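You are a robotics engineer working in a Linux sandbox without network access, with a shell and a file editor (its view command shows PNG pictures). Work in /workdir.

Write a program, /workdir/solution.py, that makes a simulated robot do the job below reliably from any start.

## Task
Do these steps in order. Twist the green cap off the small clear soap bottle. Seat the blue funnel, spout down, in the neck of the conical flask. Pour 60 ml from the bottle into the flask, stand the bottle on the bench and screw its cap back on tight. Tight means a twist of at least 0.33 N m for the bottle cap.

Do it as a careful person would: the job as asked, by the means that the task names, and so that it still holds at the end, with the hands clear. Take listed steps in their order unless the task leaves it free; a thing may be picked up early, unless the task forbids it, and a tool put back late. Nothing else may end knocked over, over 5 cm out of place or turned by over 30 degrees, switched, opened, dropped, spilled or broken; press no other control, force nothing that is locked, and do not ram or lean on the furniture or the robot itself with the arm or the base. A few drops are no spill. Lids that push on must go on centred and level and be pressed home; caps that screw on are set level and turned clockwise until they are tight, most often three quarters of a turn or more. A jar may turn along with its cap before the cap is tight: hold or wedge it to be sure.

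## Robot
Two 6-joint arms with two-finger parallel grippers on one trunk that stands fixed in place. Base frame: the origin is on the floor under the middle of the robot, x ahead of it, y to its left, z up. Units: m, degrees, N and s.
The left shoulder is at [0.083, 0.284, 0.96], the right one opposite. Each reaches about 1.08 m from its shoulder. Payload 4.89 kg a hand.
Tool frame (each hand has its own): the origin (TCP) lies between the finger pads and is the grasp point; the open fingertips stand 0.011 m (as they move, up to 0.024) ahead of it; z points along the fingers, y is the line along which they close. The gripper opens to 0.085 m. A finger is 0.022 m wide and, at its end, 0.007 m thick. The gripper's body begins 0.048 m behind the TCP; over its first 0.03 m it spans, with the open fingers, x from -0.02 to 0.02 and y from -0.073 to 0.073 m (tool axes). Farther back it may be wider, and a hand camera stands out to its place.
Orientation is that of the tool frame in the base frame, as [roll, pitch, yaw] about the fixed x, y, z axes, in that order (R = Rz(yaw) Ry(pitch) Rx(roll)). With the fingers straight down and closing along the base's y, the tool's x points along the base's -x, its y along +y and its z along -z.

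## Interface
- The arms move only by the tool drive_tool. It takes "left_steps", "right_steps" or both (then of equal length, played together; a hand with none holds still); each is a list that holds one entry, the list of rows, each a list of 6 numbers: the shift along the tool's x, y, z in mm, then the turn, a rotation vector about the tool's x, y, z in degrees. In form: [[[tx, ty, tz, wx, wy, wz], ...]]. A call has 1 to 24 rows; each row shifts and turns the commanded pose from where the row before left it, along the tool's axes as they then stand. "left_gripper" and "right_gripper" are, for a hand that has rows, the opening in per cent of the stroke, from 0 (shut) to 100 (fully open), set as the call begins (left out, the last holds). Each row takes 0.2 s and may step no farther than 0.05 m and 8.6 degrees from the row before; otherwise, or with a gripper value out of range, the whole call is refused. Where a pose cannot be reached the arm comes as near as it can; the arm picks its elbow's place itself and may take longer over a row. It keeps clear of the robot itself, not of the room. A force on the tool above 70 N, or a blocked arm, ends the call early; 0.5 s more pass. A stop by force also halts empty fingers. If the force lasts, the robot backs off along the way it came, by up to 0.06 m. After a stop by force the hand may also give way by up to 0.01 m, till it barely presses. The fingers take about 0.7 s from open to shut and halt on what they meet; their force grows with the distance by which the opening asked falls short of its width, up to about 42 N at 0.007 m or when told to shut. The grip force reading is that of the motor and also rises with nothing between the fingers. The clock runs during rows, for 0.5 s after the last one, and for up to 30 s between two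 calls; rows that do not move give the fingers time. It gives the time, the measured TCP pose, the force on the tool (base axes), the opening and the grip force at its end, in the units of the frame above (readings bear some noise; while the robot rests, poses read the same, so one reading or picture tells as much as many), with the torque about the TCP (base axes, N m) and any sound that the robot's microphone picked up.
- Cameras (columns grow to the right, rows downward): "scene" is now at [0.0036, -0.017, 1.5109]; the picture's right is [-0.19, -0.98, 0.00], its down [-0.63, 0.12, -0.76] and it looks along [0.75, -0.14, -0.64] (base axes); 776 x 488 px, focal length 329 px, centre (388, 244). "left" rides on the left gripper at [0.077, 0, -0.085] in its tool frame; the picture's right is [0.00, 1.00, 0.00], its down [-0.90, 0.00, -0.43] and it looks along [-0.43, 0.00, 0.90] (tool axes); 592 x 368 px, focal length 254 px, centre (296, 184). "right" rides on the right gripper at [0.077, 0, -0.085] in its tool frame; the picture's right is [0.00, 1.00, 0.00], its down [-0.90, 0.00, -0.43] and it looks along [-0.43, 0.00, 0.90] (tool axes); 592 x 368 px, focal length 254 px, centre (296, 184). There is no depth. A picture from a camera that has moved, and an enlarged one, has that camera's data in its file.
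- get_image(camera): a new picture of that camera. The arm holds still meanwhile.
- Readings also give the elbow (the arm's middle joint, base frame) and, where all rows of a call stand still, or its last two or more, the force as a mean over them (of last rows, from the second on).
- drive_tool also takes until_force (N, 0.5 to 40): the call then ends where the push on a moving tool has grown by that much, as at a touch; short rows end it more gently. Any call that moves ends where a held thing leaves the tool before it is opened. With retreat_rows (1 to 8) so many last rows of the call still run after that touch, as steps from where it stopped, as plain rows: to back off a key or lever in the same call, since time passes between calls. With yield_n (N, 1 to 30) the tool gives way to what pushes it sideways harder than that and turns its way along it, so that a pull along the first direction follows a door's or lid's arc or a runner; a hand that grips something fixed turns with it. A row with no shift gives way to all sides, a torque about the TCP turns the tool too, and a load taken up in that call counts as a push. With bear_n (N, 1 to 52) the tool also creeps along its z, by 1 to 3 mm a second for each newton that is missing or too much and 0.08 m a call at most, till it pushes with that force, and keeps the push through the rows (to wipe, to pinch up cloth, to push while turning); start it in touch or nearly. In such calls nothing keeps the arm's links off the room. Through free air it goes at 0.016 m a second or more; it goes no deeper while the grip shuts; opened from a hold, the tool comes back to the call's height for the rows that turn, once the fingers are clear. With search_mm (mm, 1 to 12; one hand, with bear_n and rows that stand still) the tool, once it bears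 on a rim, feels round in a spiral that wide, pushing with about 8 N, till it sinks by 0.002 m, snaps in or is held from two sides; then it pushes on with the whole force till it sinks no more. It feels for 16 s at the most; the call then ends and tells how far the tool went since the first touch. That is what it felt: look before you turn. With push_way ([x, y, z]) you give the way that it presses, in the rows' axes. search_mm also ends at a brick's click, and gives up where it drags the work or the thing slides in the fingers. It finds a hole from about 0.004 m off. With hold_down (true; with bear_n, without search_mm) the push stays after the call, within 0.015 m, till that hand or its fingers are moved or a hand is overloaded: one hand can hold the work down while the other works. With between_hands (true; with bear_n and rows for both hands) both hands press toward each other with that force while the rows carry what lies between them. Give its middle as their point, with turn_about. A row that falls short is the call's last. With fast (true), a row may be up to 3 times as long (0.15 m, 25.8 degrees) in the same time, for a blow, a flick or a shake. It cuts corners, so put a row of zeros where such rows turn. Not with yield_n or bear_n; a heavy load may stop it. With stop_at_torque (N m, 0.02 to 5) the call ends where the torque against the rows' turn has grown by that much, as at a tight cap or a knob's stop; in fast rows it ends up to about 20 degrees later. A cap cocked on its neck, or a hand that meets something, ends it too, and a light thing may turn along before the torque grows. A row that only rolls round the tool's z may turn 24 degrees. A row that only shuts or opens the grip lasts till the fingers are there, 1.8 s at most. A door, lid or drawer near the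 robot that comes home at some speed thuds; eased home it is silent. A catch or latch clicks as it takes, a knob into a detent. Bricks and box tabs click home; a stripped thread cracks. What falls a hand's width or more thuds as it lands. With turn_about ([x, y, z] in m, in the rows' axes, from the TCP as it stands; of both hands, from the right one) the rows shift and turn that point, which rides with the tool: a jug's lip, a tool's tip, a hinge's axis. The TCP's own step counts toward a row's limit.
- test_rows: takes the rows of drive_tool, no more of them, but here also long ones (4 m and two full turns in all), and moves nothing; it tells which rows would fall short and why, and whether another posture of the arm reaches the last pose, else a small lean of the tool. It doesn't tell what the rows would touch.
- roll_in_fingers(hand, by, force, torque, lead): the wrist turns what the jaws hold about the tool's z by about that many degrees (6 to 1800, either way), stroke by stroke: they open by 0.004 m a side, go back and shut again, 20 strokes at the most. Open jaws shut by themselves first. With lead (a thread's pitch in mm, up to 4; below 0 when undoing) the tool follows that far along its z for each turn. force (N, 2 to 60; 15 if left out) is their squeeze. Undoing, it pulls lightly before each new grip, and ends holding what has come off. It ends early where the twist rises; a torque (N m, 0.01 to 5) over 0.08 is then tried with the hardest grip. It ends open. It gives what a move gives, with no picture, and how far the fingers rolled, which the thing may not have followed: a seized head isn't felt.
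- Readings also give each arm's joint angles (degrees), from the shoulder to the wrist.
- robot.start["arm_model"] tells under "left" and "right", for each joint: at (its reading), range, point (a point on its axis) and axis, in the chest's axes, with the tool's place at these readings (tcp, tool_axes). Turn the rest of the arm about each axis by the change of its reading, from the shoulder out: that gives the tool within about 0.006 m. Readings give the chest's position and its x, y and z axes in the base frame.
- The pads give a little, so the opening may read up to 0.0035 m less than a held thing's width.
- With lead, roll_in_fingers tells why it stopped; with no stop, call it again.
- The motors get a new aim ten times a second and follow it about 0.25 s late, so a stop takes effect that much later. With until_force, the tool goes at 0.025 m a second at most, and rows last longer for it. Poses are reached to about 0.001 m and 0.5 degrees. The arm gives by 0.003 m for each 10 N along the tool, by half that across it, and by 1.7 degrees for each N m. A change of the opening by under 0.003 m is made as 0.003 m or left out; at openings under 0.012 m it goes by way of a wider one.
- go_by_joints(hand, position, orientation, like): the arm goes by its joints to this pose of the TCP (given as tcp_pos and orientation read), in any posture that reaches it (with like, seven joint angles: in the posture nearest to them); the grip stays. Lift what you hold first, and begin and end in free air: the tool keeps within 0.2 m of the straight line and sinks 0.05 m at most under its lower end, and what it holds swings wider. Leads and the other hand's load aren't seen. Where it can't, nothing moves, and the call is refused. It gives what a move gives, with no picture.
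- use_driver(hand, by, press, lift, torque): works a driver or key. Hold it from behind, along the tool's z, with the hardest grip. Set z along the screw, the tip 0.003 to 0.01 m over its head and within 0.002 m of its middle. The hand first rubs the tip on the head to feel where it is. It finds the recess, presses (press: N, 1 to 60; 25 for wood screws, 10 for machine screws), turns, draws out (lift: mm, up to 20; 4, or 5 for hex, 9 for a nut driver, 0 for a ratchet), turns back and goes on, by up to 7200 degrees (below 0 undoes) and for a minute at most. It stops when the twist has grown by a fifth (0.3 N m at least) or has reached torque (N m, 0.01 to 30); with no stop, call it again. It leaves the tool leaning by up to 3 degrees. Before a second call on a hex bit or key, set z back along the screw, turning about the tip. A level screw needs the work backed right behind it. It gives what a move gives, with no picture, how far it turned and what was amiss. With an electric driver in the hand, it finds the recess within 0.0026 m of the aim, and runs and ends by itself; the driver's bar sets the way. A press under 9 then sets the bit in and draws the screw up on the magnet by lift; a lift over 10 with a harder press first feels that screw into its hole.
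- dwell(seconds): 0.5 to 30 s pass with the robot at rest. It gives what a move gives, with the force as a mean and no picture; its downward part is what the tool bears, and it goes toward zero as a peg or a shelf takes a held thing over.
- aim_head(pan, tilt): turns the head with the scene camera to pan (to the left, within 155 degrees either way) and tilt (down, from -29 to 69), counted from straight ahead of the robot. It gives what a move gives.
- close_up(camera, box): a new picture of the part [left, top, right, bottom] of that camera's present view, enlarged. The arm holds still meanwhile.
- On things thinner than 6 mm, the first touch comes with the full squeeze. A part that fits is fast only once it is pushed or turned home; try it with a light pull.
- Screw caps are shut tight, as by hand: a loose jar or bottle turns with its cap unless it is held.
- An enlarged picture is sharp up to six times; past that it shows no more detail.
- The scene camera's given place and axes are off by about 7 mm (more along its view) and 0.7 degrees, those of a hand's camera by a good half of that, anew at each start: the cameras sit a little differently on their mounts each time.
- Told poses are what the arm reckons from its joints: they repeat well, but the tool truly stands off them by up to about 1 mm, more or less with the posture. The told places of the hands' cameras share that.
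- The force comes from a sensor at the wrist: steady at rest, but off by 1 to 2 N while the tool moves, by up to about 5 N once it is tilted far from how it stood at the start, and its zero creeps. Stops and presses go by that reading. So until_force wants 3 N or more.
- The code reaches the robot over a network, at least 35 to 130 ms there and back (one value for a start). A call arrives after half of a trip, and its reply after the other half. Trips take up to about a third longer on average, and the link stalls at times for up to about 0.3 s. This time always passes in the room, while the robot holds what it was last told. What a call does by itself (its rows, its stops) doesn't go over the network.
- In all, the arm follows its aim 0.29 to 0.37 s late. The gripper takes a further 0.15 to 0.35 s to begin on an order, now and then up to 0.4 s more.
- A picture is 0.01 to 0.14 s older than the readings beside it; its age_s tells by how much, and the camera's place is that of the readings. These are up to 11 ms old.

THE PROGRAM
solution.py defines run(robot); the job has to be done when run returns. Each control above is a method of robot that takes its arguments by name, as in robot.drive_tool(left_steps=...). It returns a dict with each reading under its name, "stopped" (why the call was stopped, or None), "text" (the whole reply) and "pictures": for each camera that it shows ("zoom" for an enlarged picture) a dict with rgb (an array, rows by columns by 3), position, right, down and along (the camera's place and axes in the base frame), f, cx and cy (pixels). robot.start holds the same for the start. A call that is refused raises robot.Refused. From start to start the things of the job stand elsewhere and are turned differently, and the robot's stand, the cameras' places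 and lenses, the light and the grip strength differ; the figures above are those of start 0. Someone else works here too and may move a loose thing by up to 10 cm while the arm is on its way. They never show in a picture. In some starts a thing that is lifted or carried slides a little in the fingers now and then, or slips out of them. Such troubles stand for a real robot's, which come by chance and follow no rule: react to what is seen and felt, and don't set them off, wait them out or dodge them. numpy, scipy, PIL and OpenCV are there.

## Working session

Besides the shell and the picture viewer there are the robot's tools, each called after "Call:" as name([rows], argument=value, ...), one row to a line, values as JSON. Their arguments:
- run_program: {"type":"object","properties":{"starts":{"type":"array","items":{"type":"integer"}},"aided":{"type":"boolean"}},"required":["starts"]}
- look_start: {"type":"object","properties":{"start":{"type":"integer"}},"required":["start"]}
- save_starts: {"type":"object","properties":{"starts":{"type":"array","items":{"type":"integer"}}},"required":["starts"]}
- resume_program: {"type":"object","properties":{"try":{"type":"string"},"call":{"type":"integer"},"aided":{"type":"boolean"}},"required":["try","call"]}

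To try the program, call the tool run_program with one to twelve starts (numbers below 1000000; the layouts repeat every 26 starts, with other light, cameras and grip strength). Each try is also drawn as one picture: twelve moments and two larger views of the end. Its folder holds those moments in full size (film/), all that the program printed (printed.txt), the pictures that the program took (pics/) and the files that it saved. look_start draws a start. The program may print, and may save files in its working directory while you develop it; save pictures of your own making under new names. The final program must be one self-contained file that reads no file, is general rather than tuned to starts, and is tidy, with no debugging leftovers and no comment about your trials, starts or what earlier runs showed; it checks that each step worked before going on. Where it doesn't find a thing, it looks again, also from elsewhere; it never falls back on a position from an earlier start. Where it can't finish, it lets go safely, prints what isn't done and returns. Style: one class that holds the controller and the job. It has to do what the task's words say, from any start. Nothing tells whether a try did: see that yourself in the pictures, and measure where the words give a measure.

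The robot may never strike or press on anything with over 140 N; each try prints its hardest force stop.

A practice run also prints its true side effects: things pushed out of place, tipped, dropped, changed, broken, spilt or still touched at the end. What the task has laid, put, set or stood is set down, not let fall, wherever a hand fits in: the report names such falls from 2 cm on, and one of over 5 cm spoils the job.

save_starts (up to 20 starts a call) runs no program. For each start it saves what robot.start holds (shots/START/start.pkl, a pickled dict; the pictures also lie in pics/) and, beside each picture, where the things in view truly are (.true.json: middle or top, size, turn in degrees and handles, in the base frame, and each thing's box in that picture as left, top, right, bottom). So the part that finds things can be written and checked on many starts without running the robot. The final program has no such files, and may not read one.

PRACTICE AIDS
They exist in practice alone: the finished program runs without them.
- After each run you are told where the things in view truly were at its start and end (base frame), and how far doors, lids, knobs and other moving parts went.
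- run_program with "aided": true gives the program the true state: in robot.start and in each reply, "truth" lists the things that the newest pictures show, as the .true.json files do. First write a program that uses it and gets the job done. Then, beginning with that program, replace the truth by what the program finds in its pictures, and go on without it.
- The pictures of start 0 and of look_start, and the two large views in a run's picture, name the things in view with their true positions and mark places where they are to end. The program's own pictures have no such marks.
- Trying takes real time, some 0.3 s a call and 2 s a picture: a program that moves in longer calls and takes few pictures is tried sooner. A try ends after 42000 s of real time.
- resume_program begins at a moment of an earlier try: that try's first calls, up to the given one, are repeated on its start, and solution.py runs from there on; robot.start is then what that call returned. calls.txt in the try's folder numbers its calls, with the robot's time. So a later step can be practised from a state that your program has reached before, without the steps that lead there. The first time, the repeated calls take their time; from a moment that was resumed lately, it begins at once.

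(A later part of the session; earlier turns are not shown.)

View /workdir/tmp/m.png

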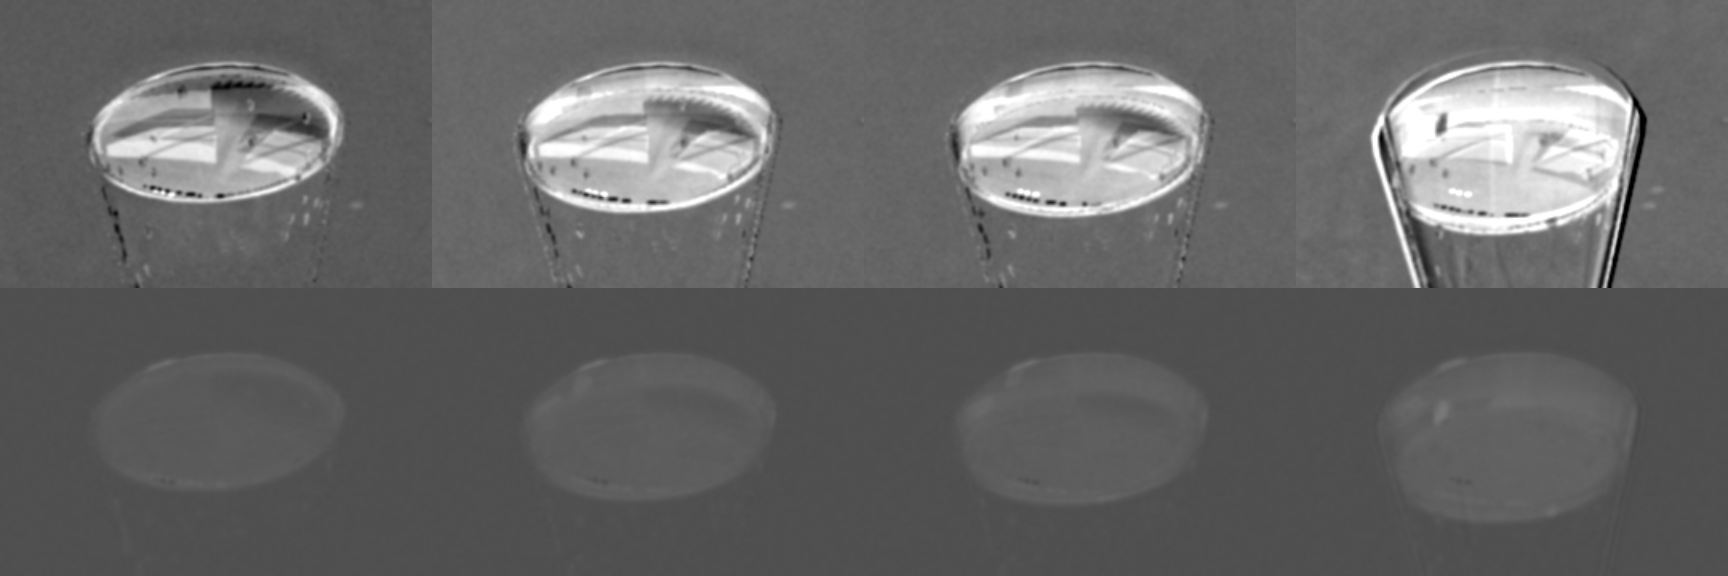

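```bash
cd /workdir && ls && wc -l job.py && sed -n 1,420p job.py
```

```text
__pycache__
dev.py
ed.py
fake.py
fing.py
fing2.py
job.py
joint.py
lg.py
lib.py
mont.py
pics
runs
shots
solution.py
start0
summ.py
t.py
tmp
top.py
viz.py
vz.py
1087 job.py
"""Uncap the soap bottle, seat the funnel in the flask, pour 60 ml through it and cap the bottle again."""
from contextlib import contextmanager
from types import SimpleNamespace

import cv2
import numpy as np
from numpy.linalg import norm
from scipy.ndimage import map_coordinates
from scipy.spatial.transform import Rotation

AHEAD, LEFT, UP = np.eye(3)
BENCH = 0.8
SIDE = {'left': -1, 'right': 1}
OTHER = {'left': 'right', 'right': 'left'}

# The things are bodies of revolution: (radius, height) along their own axes, in m.
SHAPES = {
    'bottle': [(0, 0), (0.0303, 0), (0.0303, 0.0955), (0.0145, 0.12), (0.0145, 0.138), (0, 0.138)],
    'cap': [(0, 0), (0.01835, 0), (0.01835, 0.017), (0, 0.017)],
    'funnel': [(0, 0), (0.0571, 0), (0.0571, 0.006), (0.0082, 0.0708), (0.0052, 0.125), (0, 0.125)],
    'flask': [(0, 0), (0.033, 0), (0.0417, 0.0075), (0.0188, 0.1003), (0.0188, 0.135), (0, 0.135)],
}
CAP_SEAT = 0.1228
FUNNEL_SEAT = 0.1995
BODY_GRIP = 0.048
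CAP_GRIP = 0.025
THREAD = 3
PINCH = 29
ROOMY = 0.03
DARK, GREEN, BLUE = range(3)
TINT = {'bottle': DARK, 'flask': DARK, 'cap': GREEN, 'funnel': BLUE}

# A hand camera's nominal place and axes in the tool frame, and the edges of an open finger (mm)
# by which its real mounting is measured: from, to, and the way to the darker side.
EYE = np.array([0.077, 0, -0.085])
EYE_AXES = np.array([[0, -0.90276, -0.43017], [1, 0, 0], [0, -0.43017, 0.90276]])
FINGER_EDGES = np.array([
    [(11, 45.2, 8.36), (11, 48.4, 8.36), (0, 0, -1)],
    [(6, 42.68, 11.6), (-5, 42.68, 11.6), (0, 0, -1)],
    [(-10.82, 42.68, 1.4), (-10.82, 42.66, -25.6), (1, 0, 0)],
    [(11, 44.24, 4.4), (11, 44.22, -26.6), (0, -1, 0)],
    [(11, 49.36, -5.6), (11, 49.35, -25.6), (0, 1, 0)],
    [(11, 46.2, -29), (11, 48.6, -29), (0, 0, -1)]]) / 1000

# Balls (x, y, z, radius) that wrap the gripper's body, its camera and the last wrist link.
HAND_BALLS = np.array([
    (0, 0.05, -0.062, 0.025), (0, -0.05, -0.062, 0.025), (0, 0, -0.066, 0.024), (0, 0, -0.095, 0.041),
    (0, 0, -0.13, 0.041), (0, 0, -0.165, 0.042), (0, 0, -0.2, 0.044), (0, 0, -0.242, 0.047),
    (0, 0, -0.265, 0.044), (0.084, 0, -0.102, 0.026), (0.053, 0, -0.102, 0.015)])


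class SoapJob:
    """Controller for the two arms and the job that they do."""

    def __init__(self, robot):
        self.robot = robot
        self.read = robot.start
        self.model = robot.start.get('arm_model')
        self.lens = dict(robot.start.get('pictures') or {})
        self.mount = {camera: (np.zeros(3), np.eye(3)) for camera in ('scene', 'left', 'right')}
        self.things = {}
        self.held = {'left': None, 'right': None}
        self.capped = True
        self.seated = False
        self.edge = 0.5
        self.machine = None
        self.tab = None

    # ------------------------------------------------------------------ geometry

    @staticmethod
    def unit(v):
        return np.asarray(v, float) / norm(v)

    def turn(self, axis, degrees):
        return Rotation.from_rotvec(self.unit(axis) * np.radians(degrees)).as_matrix()

    def angle(self, a, b):
        return np.degrees(np.arctan2(norm(np.cross(a, b)), a @ b))

    def frame(self, axis, toward):
        """Axes whose z is `axis` and whose x leans to `toward`."""
        z = self.unit(axis)
        y = self.unit(np.cross(z, toward))
        return np.column_stack([np.cross(y, z), y, z])

    def aim(self, azimuth, pitch, roll=0):
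        """Tool axes with the fingers pitched down; at roll 0 the camera hangs below them."""
        return self.turn(UP, azimuth) @ self.turn(LEFT, 90 + pitch) @ self.turn(UP, roll)

    def level(self, azimuth):
        return self.turn(UP, azimuth) @ AHEAD

    def where(self, name):
        """Origin and axis of a thing, in the base frame."""
        if name == 'cap' and self.capped:
            origin, axis = self.where('bottle')
            return origin + CAP_SEAT * axis, axis
        for hand, load in self.held.items():
            if load and load.name == name:
                p, R = self.pose(hand)
                return p + R @ load.origin, R @ load.axis
        return self.things[name]

    def put(self, name, origin, axis):
        """Notes where a thing has been seen."""
        if name == 'cap' and self.capped:
            name, origin = 'bottle', origin - CAP_SEAT * axis
        for hand, load in self.held.items():
            if load and load.name == name:
                p, R = self.pose(hand)
                load.origin, load.axis = R.T @ (origin - p), R.T @ axis
                return
        self.things[name] = (origin, axis)

    def middle(self, name):
        origin, axis = self.where(name)
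        return origin + axis * SHAPES[name][-1][1] / 2

    # ------------------------------------------------------------------ the arms' reach and room

    def pose(self, hand):
        angles = self.read[hand + '_orientation']
        return np.array(self.read[hand + '_tcp_pos']), Rotation.from_euler('xyz', angles, degrees=True).as_matrix()

    def flip(self, hand):
        """1 in the wrist's usual posture; -1 in the one that keeps it over level fingers."""
        return 1 if self.read[hand + '_joint angles'][5] > 0 else -1

    def base(self, hand):
        return np.array(self.read['chest position']) + self.model[hand]['point'][0]

    def bearing(self, hand, p):
        way = p - self.base(hand)
        return np.degrees(np.arctan2(way[1], way[0]))

    def posture(self, hand, p, R, flip):
        """Joint angles and link directions for a tool pose; `fits` tells if the arm can take it."""
        side, z = SIDE[hand], R[:, 2]
        wrist = p - 0.242 * z - self.base(hand)
        heading = np.arctan2(wrist[1], wrist[0]) - side * np.arcsin(min(1, 0.134 / norm(wrist[:2])))
        out = np.array([np.cos(heading), np.sin(heading), 0])
        across = np.array([-out[1], out[0], 0])
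        link = -flip * self.unit(np.cross(across, z))
        far, high = (wrist - 0.1 * link) @ out, wrist[2] - 0.1 * link[2]
        elbow = np.arccos(np.clip((far ** 2 + high ** 2 - 0.425 ** 2 - 0.392 ** 2) / (2 * 0.425 * 0.392), -1, 1))
        lean = np.arctan2(far, high) - np.arctan2(0.392 * np.sin(elbow), 0.425 + 0.392 * np.cos(elbow))
        joints = np.degrees([side * heading, lean, 0, elbow, lean + elbow - np.arctan2(link @ out, link[2]) + np.pi / 2,
                             flip * np.arccos(np.clip(side * across @ z, -1, 1)),
                             side * np.arctan2(link @ R[:, 1], -link @ R[:, 0])])
        joints[4] = (joints[4] + 76) % 360 - 76
        low, top = np.array(self.model[hand]['range']).T
        spare = np.array([3, 3, 0, 6, 3, 3, 2])
        fits = np.all((joints >= low + spare) & (joints <= top - spare)) and abs(joints[5]) > 12
        return SimpleNamespace(joints=joints, fits=fits, link=link, inward=side * across,
                               elbow=self.base(hand) + 0.425 * (np.sin(lean) * out + np.cos(lean) * UP))

    def hand_balls(self, hand, width=None):
        """Balls round the gripper, in its tool frame."""
        half = (self.read[hand + '_width'] if width is None else width) / 2
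        ahead = 0.013 * (1 - (half / 0.0426) ** 3)
        fingers = [(0, s * (half + y), z + ahead, r) for s in (1, -1)
                   for y, z, r in ((0.004, 0, 0.012), (0.008, -0.018, 0.014), (0.016, -0.038, 0.018))]
        return np.vstack([fingers, HAND_BALLS])

    def load_balls(self, hand):
        """Small balls on the skin of what a hand holds, in its tool frame."""
        load = self.held[hand]
        if not load:
            return np.zeros((0, 4))
        radius, height = np.array(SHAPES[load.name][1:-1]).T
        heights = np.linspace(0, height[-1], 7)
        x, y, z = self.frame(load.axis, LEFT + 0.3 * AHEAD).T
        ring = np.array([np.cos(a) * x + np.sin(a) * y for a in np.arange(10) * np.pi / 5])
        skin = load.origin + heights[:, None, None] * z + np.interp(heights, height, radius)[:, None, None] * ring
        return np.c_[skin.reshape(-1, 3), np.full(70, 0.004)]

    def arm_balls(self, hand, p, R, arm, width=None):
        """Balls round the whole arm in the base frame."""
        tool = self.hand_balls(hand, width)
        knee = p - 0.242 * R[:, 2] - 0.1 * arm.link
        balls = [(*(knee + 0.05 * arm.link), 0.042), (*(knee - 0.02 * arm.link), 0.046)]
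        balls += [(*(knee - k * arm.inward), 0.044) for k in (0.05, 0.1, 0.145)]
        balls += [(*(arm.elbow + t * (knee - 0.127 * arm.inward - arm.elbow)), 0.046) for t in np.arange(0.15, 1, 0.14)]
        balls += [(*(arm.elbow + k * arm.inward), 0.07) for k in (0.03, 0.14)]
        balls += [(*(arm.elbow + t * (self.base(hand) - arm.elbow) + 0.138 * arm.inward), 0.06) for t in (0.2, 0.4, 0.6)]
        return np.vstack([np.c_[p + tool[:, :3] @ R.T, tool[:, 3]], balls])

    def standing_balls(self, hand):
        p, R = self.pose(hand)
        return self.arm_balls(hand, p, R, self.posture(hand, p, R, self.flip(hand)))

    def gap(self, name, points):
        """Distance of points from a thing; below zero inside it."""
        origin, axis = self.where(name)
        shape = np.array(SHAPES[name], float)
        height = (points - origin) @ axis
        flat = np.c_[norm(points - origin - height[:, None] * axis, axis=1), height]
        start, run = shape[:-1], np.diff(shape, axis=0)
        t = np.clip(((flat[:, None] - start) * run).sum(2) / (run ** 2).sum(1), 0, 1)
        distance = norm(flat[:, None] - start - t[..., None] * run, axis=2).min(1)
        inside = flat[:, 0] < np.interp(height, shape[1:-1, 1], shape[1:-1, 0], 0, 0)
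        return np.where(inside, -distance, distance)

    def room(self, hand, poses, flip=None, skip=(), width=None):
        """Least clearance of an arm and its load over these poses; -1 if one is out of reach."""
        arms, loads = [], []
        load = self.load_balls(hand)
        for p, R in poses:
            arm = self.posture(hand, p, R, flip or self.flip(hand))
            if not arm.fits:
                return -1
            arms.append(self.arm_balls(hand, p, R, arm, width))
            loads.append(np.c_[p + load[:, :3] @ R.T, load[:, 3]])
        arms = np.vstack(arms)
        balls = np.vstack([arms, *loads])
        centres, radii = balls[:, :3], balls[:, 3]
        over_bench = np.hypot(np.maximum(self.edge - arms[:, 0], 0), np.maximum(arms[:, 2] - BENCH, 0)) - arms[:, 3]
        gaps = [over_bench + np.where(arms[:, 3] < 0.015, 0.03, 0.02)]
        if self.machine is not None:
            outside = np.c_[self.machine - centres[:, :2], centres[:, 2] - BENCH - 0.2]
            gaps.append(norm(np.maximum(outside, 0), axis=1) - radii)
        in_hand = [item.name for item in (self.held[hand],) if item]
        gaps += [self.gap(name, centres) - radii for name in self.things if name not in (*skip, *in_hand)]
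        if self.seated and self.tab is not None and 'funnel' not in skip:
            gaps.append(norm(centres - self.where('funnel')[0] - 0.066 * self.tab, axis=1) - radii - 0.013)
        if 'arm' not in skip:
            other = self.standing_balls(OTHER[hand])
            gaps.append(norm(centres[:, None] - other[:, :3], axis=2) - radii[:, None] - other[:, 3])
        return min(g.min() for g in gaps)

    def line(self, hand, start, end, flip=None, step=0.04, swing=7):
        """Poses along a straight way on which the last joint turns evenly, so that it never winds up."""
        (p0, R0), (p1, R1) = start, end
        flip = flip or self.flip(hand)
        roll0, roll1 = (self.posture(hand, p, R, flip).joints[6] for p, R in (start, end))
        normal = np.cross(R0[:, 2], R1[:, 2]) + 1e-9 * R0[:, 0]
        bend = self.angle(R0[:, 2], R1[:, 2])
        count = int(max(norm(p1 - p0) / step, bend / swing, abs(roll1 - roll0) / swing)) + 1
        while True:
            poses = [start]
            for t in np.arange(1, count) / count:
                p, R = p0 + t * (p1 - p0), self.turn(normal, t * bend) @ R0
                roll = roll0 + t * (roll1 - roll0) - self.posture(hand, p, R, flip).joints[6]
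                poses.append((p, R @ self.turn(UP, SIDE[hand] * roll)))
            poses.append(end)
            worst = min(np.trace(a[1].T @ b[1]) for a, b in zip(poses, poses[1:]))
            if np.degrees(np.arccos(np.clip((worst - 1) / 2, -1, 1))) < swing + 1 or count > 150:
                return poses[1:]
            count = int(count * 1.3) + 1

    def chain(self, hand, stops, flip=None, **pace):
        return [pose for a, b in zip(stops, stops[1:]) for pose in self.line(hand, a, b, flip, **pace)]

    def cruise(self, hand, p, R, flip=None, extra=0):
        """The pose over `p` from which on the hand and its load pass above the things, drawn in if need be."""
        flip = flip or self.flip(hand)
        load = self.load_balls(hand)
        balls = self.arm_balls(hand, p, R, self.posture(hand, p, R, flip))[:22]
        balls = np.vstack([balls, np.c_[p + load[:, :3] @ R.T, load[:, 3]]])
        rise = BENCH + 0.17 + extra - (balls[:, 2] - balls[:, 3]).min()
        high = p + UP * max(rise, 0)
        for _ in range(12):
            if rise <= 0 or self.posture(hand, high, R, flip).joints[3] > 16:
                break
            high = high - 0.01 * self.level(self.bearing(hand, p))
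        return high, R

    # ------------------------------------------------------------------ moving

    def call(self, control, **arguments):
        try:
            reply = getattr(self.robot, control)(**arguments)
        except self.robot.Refused as refusal:
            raise RuntimeError(f'{control} was refused: {refusal}')
        if 'left_tcp_pos' in reply:
            self.read = reply
        return reply

    def follow(self, hand, poses, opening=None, **options):
        """Drives a hand through poses. Returns True if a touch or a twist that was asked for ended it."""
        p, R = self.pose(hand)
        for first in range(0, len(poses), 24):
            rows = []
            for p1, R1 in poses[first:first + 24]:
                rows.append([*map(float, R.T @ (p1 - p) * 1000),
                             *map(float, Rotation.from_matrix(R.T @ R1).as_rotvec(degrees=True))])
                p, R = p1, R1
            if opening is not None:
                options[hand + '_gripper'] = opening
            stopped = self.call('drive_tool', **{hand + '_steps': [rows]}, **options)['stopped']
            self.check_loads()
            if stopped and ('until_force' in options or 'stop_at_torque' in options):
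                return True
            if stopped:
                raise RuntimeError(f'the {hand} arm stopped: {stopped}')
        reached, turned = self.pose(hand)
        if norm(reached - p) > 0.015 or self.angle(turned[:, 2], R[:, 2]) > 5:
            raise RuntimeError(f'the {hand} arm fell short')
        return False

    def check_loads(self):
        for hand, load in self.held.items():
            if load and load.width > 0.005 and self.read[hand + '_width'] < load.width - 0.004:
                self.things[load.name] = self.where(load.name)
                self.held[hand] = None
                raise RuntimeError(f'the {load.name} slipped out of the {hand} hand')

    def go(self, hand, p, R=None, step=0.03, swing=6, **options):
        here = self.pose(hand)
        return self.follow(hand, self.line(hand, here, (p, here[1] if R is None else R), step=step, swing=swing), **options)

    def trim(self, hand, p, R):
        """Takes out what is left of the error after a move."""
        for _ in range(2):
            at, turned = self.pose(hand)
            if norm(at - p) < 0.0007 and Rotation.from_matrix(turned.T @ R).magnitude() < 0.009:
                break
            self.follow(hand, [(p, R)] * 2)

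    def creep(self, hand, p, R=None, force=6):
        """A slow move that is not meant to touch anything."""
        if self.go(hand, p, R, step=0.005, until_force=force):
            raise RuntimeError(f'the {hand} hand met something')

    def travel(self, hand, p, R, opening=None):
        """Goes up, across above the things, and down to a pose."""
        here, goal = self.pose(hand), (p, R)
        pace = dict(step=0.03, swing=6) if self.held[hand] else {}
        tight = [max(0, ROOMY - self.room(hand, [end])) for end in (here, goal)]
        best, most = None, 0.004
        for extra, inward in [(extra, inward) for inward in (0, 0.1, 0.2) for extra in (0, 0.06, 0.12, 0.2)]:
            rise, descent = self.cruise(hand, *here, extra=extra), self.cruise(hand, *goal, extra=extra)
            detour = [(q - inward * AHEAD, S) for q, S in (rise, descent) if inward]
            legs = [self.chain(hand, stops, **pace) for stops in ([here, rise], [rise, *detour, descent], [descent, goal])]
            room = min(self.room(hand, leg) + min(allowance, 0.05) for leg, allowance in zip(legs, (tight[0], 0, tight[1])))
            if room > most:
                best, most = sum(legs, []), room
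            if most > ROOMY - 0.004:
                break
        if best is None:
            raise RuntimeError(f'no free way for the {hand} arm')
        self.follow(hand, best, opening)

    def lookout(self, hand, flip):
        side = SIDE[hand]
        return np.array([0.55, -0.36 * side, 1.2]), self.aim(30 * side, 42) if flip > 0 else self.aim(20 * side, 15, 180)

    def park(self, hand, flip=None):
        """Takes a hand to its lookout beside the work, and there into the wrist posture asked for."""
        p, R = self.lookout(hand, self.flip(hand))
        at, turned = self.pose(hand)
        if norm(at - p) > 0.01 or np.trace(turned.T @ R) < 2.99:
            self.travel(hand, p, R)
        if not self.held[hand] and self.read[hand + '_width'] < 0.08:
            self.fingers(hand, 100)
        if flip and flip != self.flip(hand):
            p, R = self.lookout(hand, flip)
            self.call('go_by_joints', hand=hand, position=p.tolist(),
                      orientation=Rotation.from_matrix(R).as_euler('xyz', degrees=True).tolist(),
                      like=self.posture(hand, p, R, flip).joints.tolist())
            if flip != self.flip(hand):
                raise RuntimeError(f'the {hand} wrist did not turn over')

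    def fingers(self, hand, opening):
        self.follow(hand, [self.pose(hand)] * 2, opening)
        return self.read[hand + '_width']

    def take(self, hand, name, least, most):
        """Shuts the fingers on a thing and checks its width."""
        origin, axis = self.where(name)
        width = self.fingers(hand, 0)
        if not least <= width <= most:
            raise RuntimeError(f'the {hand} fingers shut to {width:.4f} m, not on the {name}')
        p, R = self.pose(hand)
        self.held[hand] = SimpleNamespace(name=name, origin=R.T @ (origin - p), axis=R.T @ axis, width=width)

    def let_go(self, hand, opening):
        load = self.held[hand]
        p, R = self.pose(hand)
        self.things[load.name] = (p + R @ load.origin, R @ load.axis)
        self.held[hand] = None
        self.fingers(hand, opening)

    # ------------------------------------------------------------------ seeing

    def camera(self, name, picture=None):
        """A camera's true place and axes, and its picture as darkness, greenness and blueness."""
        shift, twist = self.mount[name]
        told = picture or self.lens[name]
        axes = np.column_stack([told['right'], told['down'], told['along']])
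        eye = np.array(told['position'])
        if name != 'scene':
            p, R = self.pose(name)
            eye, axes = p + R @ EYE, axes if picture else R @ EYE_AXES
        view = SimpleNamespace(name=name, eye=eye + axes @ shift, axes=axes @ twist, f=told['f'], rgb=told['rgb'],
                               centre=np.array([told['cx'], told['cy']]), size=np.array(told['rgb'].shape[1::-1]))
        if picture:
            red, green, blue = np.log(cv2.GaussianBlur(told['rgb'].astype(np.float32), (0, 0), 0.8) + 12).transpose(2, 0, 1)
            view.tints = np.stack([-(red + green + blue) / 0.24, (green - (red + blue) / 2) / 0.12, (blue - red) / 0.25])
        return view

    @staticmethod
    def project(view, points):
        seen = (points - view.eye) @ view.axes
        return view.centre + view.f * seen[..., :2] / np.maximum(seen[..., 2:], 1e-3)

    def picture(self, name, box=None):
        if box is None:
            picture = self.call('get_image', camera=name)['pictures'][name]
            self.lens[name] = picture
        else:
            picture = self.call('close_up', camera=name, box=[int(v) for v in box])['pictures']['zoom']
        return self.camera(name, picture)

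    def close_up(self, name, point, radius):
        """An enlarged picture of a ball of space, or None if that camera does not see it."""
        view = self.camera(name)
        depth = (point - view.eye) @ view.axes[:, 2]
        centre = self.project(view, point)
```

```bash
cd /workdir && sed -n 420,800p job.py
```

```text
        centre = self.project(view, point)
        if depth < 0.03 or np.any(centre < 5) or np.any(centre > view.size - 5):
            return None
        stretch = norm(point - view.eye) / depth
        half = np.clip(view.f * radius * stretch / depth, view.size[1] / 12, view.size[1] / 2) * view.size / view.size[1]
        corner = np.clip(centre - half, 0, view.size - 2 * half)
        return self.picture(name, [*corner, *(corner + 2 * half)])

    def hidden(self, name, point):
        """Whether an arm stands between a camera and a point."""
        eye = self.camera(name).eye
        balls = np.vstack([self.standing_balls(hand) for hand in SIDE if hand != name])
        way = point - eye
        t = np.clip((balls[:, :3] - eye) @ way / (way @ way), 0, 1)
        return np.any((norm(eye + t[:, None] * way - balls[:, :3], axis=1) < 0.8 * balls[:, 3]) & (t < 0.97))

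    def outline(self, name, origin, axis, eye):
        """Points and outward normals of a thing's outline as seen from `eye`, and the tint that shows it."""
        r, s = np.array(SHAPES[name]).T
        high = (eye - origin) @ axis
        x, y, _ = self.frame(axis, eye - origin).T
        far = (eye - origin) @ x
        length = np.hypot(np.diff(r), np.diff(s))
        out, up = np.diff(s) / length, -np.diff(r) / length
        step = length.sum() / 70
        marks = []
        for i in range(len(length)):
            cosine = (out[i] * r[i] + up[i] * (s[i] - high)) / (out[i] * far + 1e-12)
            if abs(cosine) < 1:
                count = max(1, int(length[i] / step))
                marks += [(r[i] + t * (r[i + 1] - r[i]), s[i] + t * (s[i + 1] - s[i]), sign * np.arccos(cosine), out[i], up[i])
                          for t in (np.arange(count) + 0.5) / count for sign in (1, -1)]
            if i and out[i - 1] * up[i] > up[i - 1] * out[i]:
                for a in np.linspace(0, 2 * np.pi, max(12, int(2 * np.pi * r[i] / step)), endpoint=False):
                    before, after = (out[j] * (r[i] - far * np.cos(a)) + up[j] * (s[i] - high) for j in (i - 1, i))
                    if before * after < 0:
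                        marks.append((r[i], s[i], a, abs(after) * out[i - 1] + abs(before) * out[i],
                                      abs(after) * up[i - 1] + abs(before) * up[i]))
        radius, height, around, outward, upward = np.array(marks).T[..., None]
        radial = np.cos(around) * x + np.sin(around) * y
        points, normals = origin + radius * radial + height * axis, outward * radial + upward * axis
        rays = (points - eye) / norm(points - eye, axis=1)[:, None]
        probes = points[:, None] + np.linspace(-1, 1, 61)[:, None] * s[-1] * rays[:, None] - origin
        along = probes @ axis
        covered = norm(probes - along[..., None] * axis, axis=2) < np.interp(along, s[1:-1], r[1:-1], 0, 0) - 0.0004
        free = ~covered.any(1)
        return points[free], normals[free], np.full(free.sum(), TINT[name])

    @staticmethod
    def flat_normals(view, normals):
        flat = normals @ view.axes[:, :2]
        return flat / norm(flat, axis=1)[:, None]

    def scan(self, view, marks, shifts, blur=1.0):
        """How well edge marks fit the picture when they are moved by each of the shifts."""
        points, normals, tints = marks
        normals = self.flat_normals(view, normals) * (blur + 0.3)
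        images = np.stack([cv2.GaussianBlur(tint, (0, 0), blur * 0.7) for tint in view.tints]) if blur > 1 else view.tints
        pixels = self.project(view, points + shifts[:, None])
        inner, outer = (np.clip((pixels + sign * normals).astype(int), 0, view.size - 1) for sign in (-1, 1))
        rise = images[tints, inner[..., 1], inner[..., 0]] - images[tints, outer[..., 1], outer[..., 0]]
        return np.clip(rise, -1, 1).mean(1)

    def edges(self, view, marks, reach):
        """For each mark: how far out (m) the picture's edge lies, how clear it is, and the size of a pixel."""
        points, normals, tints = marks
        pixel = ((points - view.eye) @ view.axes[:, 2]).clip(0.01) / view.f
        span = np.clip(reach / np.median(pixel), 2, 60)
        steps = np.arange(-np.ceil(span) - 1.5, np.ceil(span) + 2, 0.5)
        start = self.project(view, points)
        spots = start[:, None] + self.flat_normals(view, normals)[:, None] * steps[:, None] - 0.5
        values = np.zeros(spots.shape[:2])
        for tint in set(tints):
            chosen = tints == tint
            values[chosen] = map_coordinates(view.tints[tint], spots[chosen].T[::-1], order=1, mode='nearest').T
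        rise, steps = values[:, :-6] - values[:, 6:], steps[3:-3]
        peak = (np.sign(rise) * np.sqrt(abs(rise)) * np.exp(-0.4 * (steps / span) ** 2)).argmax(1).clip(1, len(steps) - 2)
        rows = np.arange(len(peak))
        for _ in range(2):
            peak = (peak + np.stack([rise[rows, peak + k] for k in (-1, 0, 1)]).argmax(0) - 1).clip(1, len(steps) - 2)
        before, at, after = (rise[rows, peak + k] for k in (-1, 0, 1))
        offset = steps[peak] + 0.5 * np.clip((before - after) / (2 * np.minimum(before - 2 * at + after, -1e-6)), -1, 1)
        inside = np.all((start > 3) & (start < view.size - 3), axis=1)
        slant = norm(normals @ view.axes[:, :2], axis=1) / norm(normals, axis=1)
        return offset * pixel * slant, np.clip(at, 0, 1) * inside, pixel

    def align(self, views, marks_from, pivot, axes, spread, reach, start=np.zeros(3)):
        """Moves a rigid model until its edge marks lie on the pictures' edges.

        `spread` is how far it may be expected to shift (m) along `axes` and to turn (degrees) about them.
        Returns the shift, the rotation about the pivot, and for each view the share of marks that fit."""
        scale = np.r_[spread[:3], np.radians(spread[3:])]
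        state = np.r_[axes.T @ start, 0, 0, 0] / np.maximum(scale, 1e-9)
        for narrowing in (1, 0.7, 0.4, 0.25, 0.15, 0.1, 0.1):
            shift = axes @ (state * scale)[:3]
            rotation = Rotation.from_rotvec(axes @ (state * scale)[3:]).as_matrix()
            slopes, misses, trusts, tolerances, shares = [], [], [], [], []
            for view in views:
                points, normals, tints = marks_from(rotation.T @ (view.eye - pivot - shift) + pivot)
                arms = (points - pivot) @ rotation.T
                normals = normals @ rotation.T / norm(normals, axis=1)[:, None]
                miss, clear, pixel = self.edges(view, (pivot + shift + arms, normals, tints), reach * narrowing)
                shares.append(np.mean((abs(miss) < np.maximum(1.3 * pixel, 0.0006 * len(views))) * np.clip(2 * clear, 0, 1)))
                slopes.append(np.c_[normals @ axes, np.cross(arms, normals) @ axes] * scale)
                misses.append(miss)
                trusts.append(clear / (pixel + 0.0005 * pixel * view.f) ** 2)
                tolerances.append(np.maximum(0.7 * pixel, 0.35 * reach * narrowing))
            slope, miss, trust, tolerance = map(np.concatenate, (slopes, misses, trusts, tolerances))
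            change = np.zeros(6)
            for _ in range(5):
                weight = trust / (1 + ((miss - slope @ change) / tolerance) ** 2) ** 2
                change = np.linalg.solve(slope.T @ (slope * weight[:, None]) + np.eye(6), slope.T @ (weight * miss) - state)
            state = state + change
        return axes @ (state * scale)[:3], Rotation.from_rotvec(axes @ (state * scale)[3:]).as_matrix(), shares

    def remount(self, view, marks_from, shifts, spread, reach, blur):
        """Corrects a camera's mounting so that things whose places are known appear where they are."""
        start = shifts[self.scan(view, marks_from(view.eye), shifts, blur).argmax()]
        shift, rotation, (share,) = self.align([view], marks_from, view.eye, view.axes, spread, reach, start)
        if share > 0.45:
            old_shift, old_twist = self.mount[view.name]
            self.mount[view.name] = (old_shift - old_twist @ view.axes.T @ rotation.T @ shift,
                                     old_twist @ view.axes.T @ rotation.T @ view.axes)
        return share > 0.45

    def calibrate_hand(self, hand):
        """Measures a hand camera's mounting from the open fingers in its picture."""
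        view = self.picture(hand, [136, 168, 456, 367])
        p, R = self.pose(hand)
        R = view.axes @ self.mount[hand][1].T @ EYE_AXES.T
        lines = np.vstack([FINGER_EDGES, FINGER_EDGES * [1, -1, 1]]) @ R.T
        first, last, darker = (np.repeat(lines[:, i], 8, axis=0) for i in range(3))
        points = p + first + np.tile(np.linspace(0, 1, 8), len(lines))[:, None] * (last - first)

        def marks_from(eye):
            normals = np.cross(points - eye, last - first)
            return points, -np.sign((normals * darker).sum(1))[:, None] * normals, np.full(len(points), DARK)

        shifts = np.mgrid[-13:14, -11:12, -15:16].reshape(3, -1).T / 1000 @ R.T
        return self.remount(view, marks_from, shifts, [0.004] * 3 + [0.25] * 3, 0.001, 3)

    def standing(self, name, spot):
        """Origin and axis of a thing that stands in its present way at a spot of the bench."""
        if name == 'funnel' and self.seated:
            return np.r_[spot[:2], BENCH + FUNNEL_SEAT], -UP
        return np.r_[spot[:2], BENCH + CAP_SEAT * (name == 'cap' and self.capped)], UP

    def search(self, view, name, around, span):
        """The likeliest spots for a standing thing within `span` of a spot, best first."""
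        found = []
        step = 0.003
        block = np.mgrid[-10:10, -10:10, 0:1].reshape(3, -1).T * step
        for dx in np.arange(-span[0], span[0] + 0.03, 20 * step):
            for dy in np.arange(-span[1], span[1] + 0.03, 20 * step):
                origin, axis = self.standing(name, around[:2] + [dx, dy])
                centre = self.project(view, origin)
                if np.all((centre > -20) & (centre < view.size + 20)):
                    blur = max(1, 0.002 * view.f / norm(origin - view.eye))
                    scores = self.scan(view, self.outline(name, origin, axis, view.eye), block, blur)
                    found.append((scores.max(), origin + block[scores.argmax()]))
        spots = []
        for score, spot in sorted(found, key=lambda item: -item[0]):
            if score > 0.2 and all(norm(spot - earlier) > 0.02 for earlier in spots):
                spots.append(spot)
        return spots[:4]

    def confirm(self, camera, name, spot, doubt=0.006):
        """Looks closely at a spot; gives the exact origin of the thing if it stands there."""
        origin, axis = self.standing(name, spot)
        radius, height = np.max(SHAPES[name], axis=0)
        centre = origin + axis * height / 2
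        view = None if self.hidden(camera, centre) else self.close_up(camera, centre, np.hypot(radius, height / 2) + doubt)
        if view is None:
            return None
        count = int(doubt / 0.0015)
        shifts = np.mgrid[-count:count + 1, -count:count + 1, 0:1].reshape(3, -1).T * 0.0015
        blur = max(1, 0.001 * view.f / norm(centre - view.eye))
        start = shifts[self.scan(view, self.outline(name, origin, axis, view.eye), shifts, blur).argmax()]
        shift, _, (share,) = self.align([view], lambda eye: self.outline(name, origin, axis, eye), origin, np.eye(3),
                                        [0.02, 0.02, 0, 0, 0, 0], 0.003, start)
        self.note('confirm', camera, name, (origin + shift).round(4), round(share, 2))
        return origin + shift if share > 0.5 else None

    def note(self, *what):
        pass

    def overview(self):
        return self.close_up('scene', np.array([0.92, 0.02, BENCH + 0.03]), 0.36)

    def by_distance(self, point):
        return sorted(self.mount, key=lambda camera: norm(self.camera(camera).eye - point))

    def find(self, name, cameras=None):
        """Finds a standing thing from where the cameras are now: at its last place, else anywhere."""
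        known = name in self.things or (name == 'cap' and 'bottle' in self.things)
        around = self.where(name)[0] if known else np.array([0.9, 0, BENCH])
        cameras = cameras or self.by_distance(around)
        for camera in cameras if known else ():
            origin = self.confirm(camera, name, around, 0.009)
            if origin is not None:
                self.put(name, *self.standing(name, origin))
                return True
        for camera in cameras:
            view = self.overview() if camera == 'scene' else self.picture(camera)
            for spot in self.search(view, name, around, (0.15, 0.15) if known else (0.3, 0.48)):
                origin = self.confirm(camera, name, spot)
                if origin is not None and self.vacant(name, origin):
                    self.put(name, *self.standing(name, origin))
                    return True
        return False

    def vacant(self, name, origin):
        """Whether no other known thing stands at this place."""
        own = 'bottle' if name == 'cap' and self.capped else name
        return all(norm(self.where(other)[0][:2] - origin[:2]) > 0.04 for other in self.things if other != own)

    def map_bench(self, view):
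        """Finds the bench's front edge and the near corner of the blue machine in the head camera's picture."""
        x, y = np.arange(0.45, 1.25, 0.003), np.arange(-0.35, 0.7, 0.003)

        def from_above(tint, height):
            pixels = self.project(view, np.stack(np.broadcast_arrays(x[:, None], y, height), -1)) - 0.5
            return cv2.remap(view.tints[tint], *pixels.astype(np.float32).transpose(2, 0, 1), cv2.INTER_LINEAR,
                             borderMode=cv2.BORDER_REPLICATE)

        darkness = np.median(from_above(DARK, BENCH)[:, y < 0.25], axis=1)
        darker = darkness > np.median(darkness[(x > 0.8) & (x < 1.1)]) + 4
        self.edge = x[darker & (x < 0.85)].max(initial=0.5) + 0.01
        blueness = from_above(BLUE, BENCH + 0.012)
        blue = (blueness > np.median(blueness[x > self.edge]) + 1.6) & (x[:, None] > self.edge + 0.03)
        count, labels, stats, _ = cv2.connectedComponentsWithStats(
            cv2.morphologyEx(blue.astype(np.uint8), cv2.MORPH_OPEN, np.ones((5, 5))))
        for label in range(1, count):
            if stats[label, cv2.CC_STAT_AREA] * 0.003 ** 2 > 0.025:
                rows, columns = np.nonzero(labels == label)
                self.machine = np.array([np.percentile(x[rows], 0.5), np.percentile(y[columns], 0.3)])

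    def survey(self):
        """Calibrates the cameras and finds the things, the bench's edge and the machine."""
        self.call('aim_head', pan=0, tilt=38)
        for hand in SIDE:
            self.go(hand, *self.lookout(hand, 1), step=0.04, swing=7, opening=100)
        self.call('dwell', seconds=0.5)
        for hand in SIDE:
            if not self.calibrate_hand(hand):
                raise RuntimeError('no calibration')
        self.picture('scene')
        exact = {}
        for name in ('funnel', 'cap', 'flask'):
            if not self.find(name, ['scene']):
                raise RuntimeError(f'the {name} was not found')
            for camera in self.by_distance(self.where(name)[0])[:2]:
                origin = self.confirm(camera, name, self.where(name)[0], 0.036)
                if origin is not None:
                    exact[name] = origin
                    self.put(name, origin, UP)
                    break
        view = self.overview()

        def marks_from(eye):
            return [np.concatenate(part) for part in zip(*(self.outline(n, o, UP, eye) for n, o in exact.items()))]

        shifts = np.mgrid[-26:27, -26:27].reshape(2, -1).T * 0.0015 @ view.axes[:, :2].T
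        ok = self.remount(view, marks_from, shifts, [0.004, 0.004, 0.008, 0.45, 0.45, 0.45], 0.008, 2)
        self.note('scene calibrated', ok, list(exact))
        self.map_bench(self.picture('scene'))

    def locate(self, name):
        """Finds a standing thing, if need be after the arms have drawn back to look from elsewhere."""
        mark = 'cap' if name == 'bottle' and self.capped else name
        if self.find(mark):
            return self.where(name)[0]
        for hand in SIDE:
            if not self.held[hand]:
                self.park(hand)
        if not self.find(mark):
            raise RuntimeError(f'the {name} was not found')
        return self.where(name)[0]

    def examine(self, name, cameras, shift=0.004, tilt=3.0):
        """Measures a thing's place and lean from several cameras; gives the best share of its outline that fits."""
        origin, axis = self.where(name)
        radius, height = np.max(SHAPES[name], axis=0)
        centre = self.middle(name)
        views = [self.close_up(camera, centre, np.hypot(radius, height / 2) + 2 * shift)
                 for camera in cameras if not self.hidden(camera, centre)]
        views = [view for view in views if view]
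        if not views:
            return 0
        pivot = next((self.pose(hand)[0] for hand, load in self.held.items() if load and load.name == name), centre)
        move, rotation, shares = self.align(views, lambda eye: self.outline(name, origin, axis, eye), pivot,
                                            self.frame(axis, LEFT + 0.3 * AHEAD), [shift] * 3 + [tilt, tilt, 0],
                                            shift + np.radians(tilt) * height / 2)
        self.note('examine', name, move.round(4), round(self.angle(axis, rotation @ axis), 2), np.round(shares, 2))
        if max(shares) > 0.4:
            self.put(name, pivot + move + rotation @ (origin - pivot), rotation @ axis)
        return max(shares)

    # ------------------------------------------------------------------ picking and placing

    def choose(self, hand, flip, options, skip=(), width=None):
        """Of (cost, poses) options, the one with the most clearance for its cost, as (merit, poses)."""
        best = (-1, None)
        for cost, poses in sorted(options, key=lambda option: option[0]):
            if ROOMY - cost <= best[0]:
                break
            room = self.room(hand, poses, flip, skip, width)
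            if room > 0.004:
                descent = self.line(hand, poses[0], self.cruise(hand, *poses[0], flip), flip, step=0.05)
                room = min(room, ROOMY, self.room(hand, descent, flip, skip, width))
                stretch = max(0, 25 - min(self.posture(hand, p, R, flip).joints[3] for p, R in poses))
                if room > 0.004 and room - cost - 0.0005 * stretch > best[0]:
                    best = (room - cost - 0.0005 * stretch, poses)
        return best

    @staticmethod
    def run_in(p, R, length):
        return [(p - back * R[:, 2], R) for back in (length, length / 2, 0)]

    def bottle_grasp(self, hand, origin):
        """Level fingers round the bottle's body."""
        p = np.r_[origin[:2], BENCH + BODY_GRIP]
        options = [(0.0001 * abs(swing) + 0.15 * (0.07 - length),
                    self.run_in(p, self.aim(self.bearing(hand, p) + swing, 6, 180), length))
                   for swing in range(-72, 73, 6) for length in (0.07, 0.02)]
        return self.choose(hand, -1, options, ('bottle', 'arm'), 0.085)

    def cap_grasp(self, hand, origin, facing=None):
        """Upright fingers round the cap, with the camera looking toward `facing` if that can be."""
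        p = origin + CAP_GRIP * UP
        facing = self.bearing(hand, p) if facing is None else facing
        options = [(0.0001 * abs(swing), self.run_in(p, self.aim(facing + swing, 90), 0.06)) for swing in range(-90, 91, 15)]
        return self.choose(hand, 1, options, ('cap', 'bottle', 'arm') if origin[2] > BENCH + 0.1 else ('cap', 'arm'), 0.06)

    def slanting_grasp(self, hand, name, origin):
        """Slanting fingers round the top of a standing thing: the funnel's spout, the bottle's neck or the cap."""
        height, back = {'funnel': (0.103, 0.005), 'bottle': (0.135, 0.009), 'cap': (0.014, 0.011)}[name]
        p = np.r_[origin[:2], BENCH + height]
        options = []
        for pitch in (65, 55) if name == 'cap' else (45, 55, 35):
            for swing in range(-70, 71, 10):
                for roll in (0,) if name == 'funnel' else (0, 180):
                    R = self.aim(self.bearing(hand, p) + swing, pitch, roll)
                    options.append((0.0001 * abs(swing) + 0.0003 * abs(pitch - 45) + 0.00002 * roll,
                                    self.run_in(p - back * R[:, 2], R, 0.07)))
        return self.choose(hand, 1, options, (name, 'arm'), 0.06)

    def reach_for(self, hand, name, flip, grasp_at, opening):
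        """Brings the open fingers round a standing thing, and looks again at each stage in case it was moved."""
        if self.flip(hand) != flip:
            self.park(hand, flip)
        for _ in range(5):
            planned = self.where(name)[0]
            poses = grasp_at(planned)[1]
            if poses is None:
                raise RuntimeError(f'no room for the {hand} hand at the {name}')
            for stage, (p, R) in enumerate((self.cruise(hand, *poses[0]), poses[0], poses[-1])):
                shift, here = self.where(name)[0] - planned, self.pose(hand)
                if stage == 0:
                    self.travel(hand, p, R, opening)
                elif stage == 1 and norm(p - poses[-1][0]) > 0.05:
                    self.go(hand, p + shift, R)
                elif self.go(hand, p + shift, R, step=0.005, until_force=4):
                    self.go(hand, *here)
                    self.locate(name)
                    break
                at = self.pose(hand)[0]
                if norm(self.locate(name) - planned) > 0.012 or norm(self.pose(hand)[0] - at) > 0.01:
                    break
            else:
                return self.trim(hand, p + self.where(name)[0] - planned, R)
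        raise RuntimeError(f'the {hand} hand did not get to the {name}')

    def holding(self, hand, origin, axis, toward):
        """The tool pose that puts the load at a place, with the fingers pointing as near `toward` as can be."""
        load = self.held[hand]
        R = self.frame(axis, toward) @ self.frame(load.axis, UP if abs(load.axis[2]) < 0.95 else AHEAD).T
        return origin - R @ load.origin, R

    def touch_down(self, hand, p, R, spare=0.006):
        """Lowers the load slowly to a pose, and a little beyond, until it is borne."""
```

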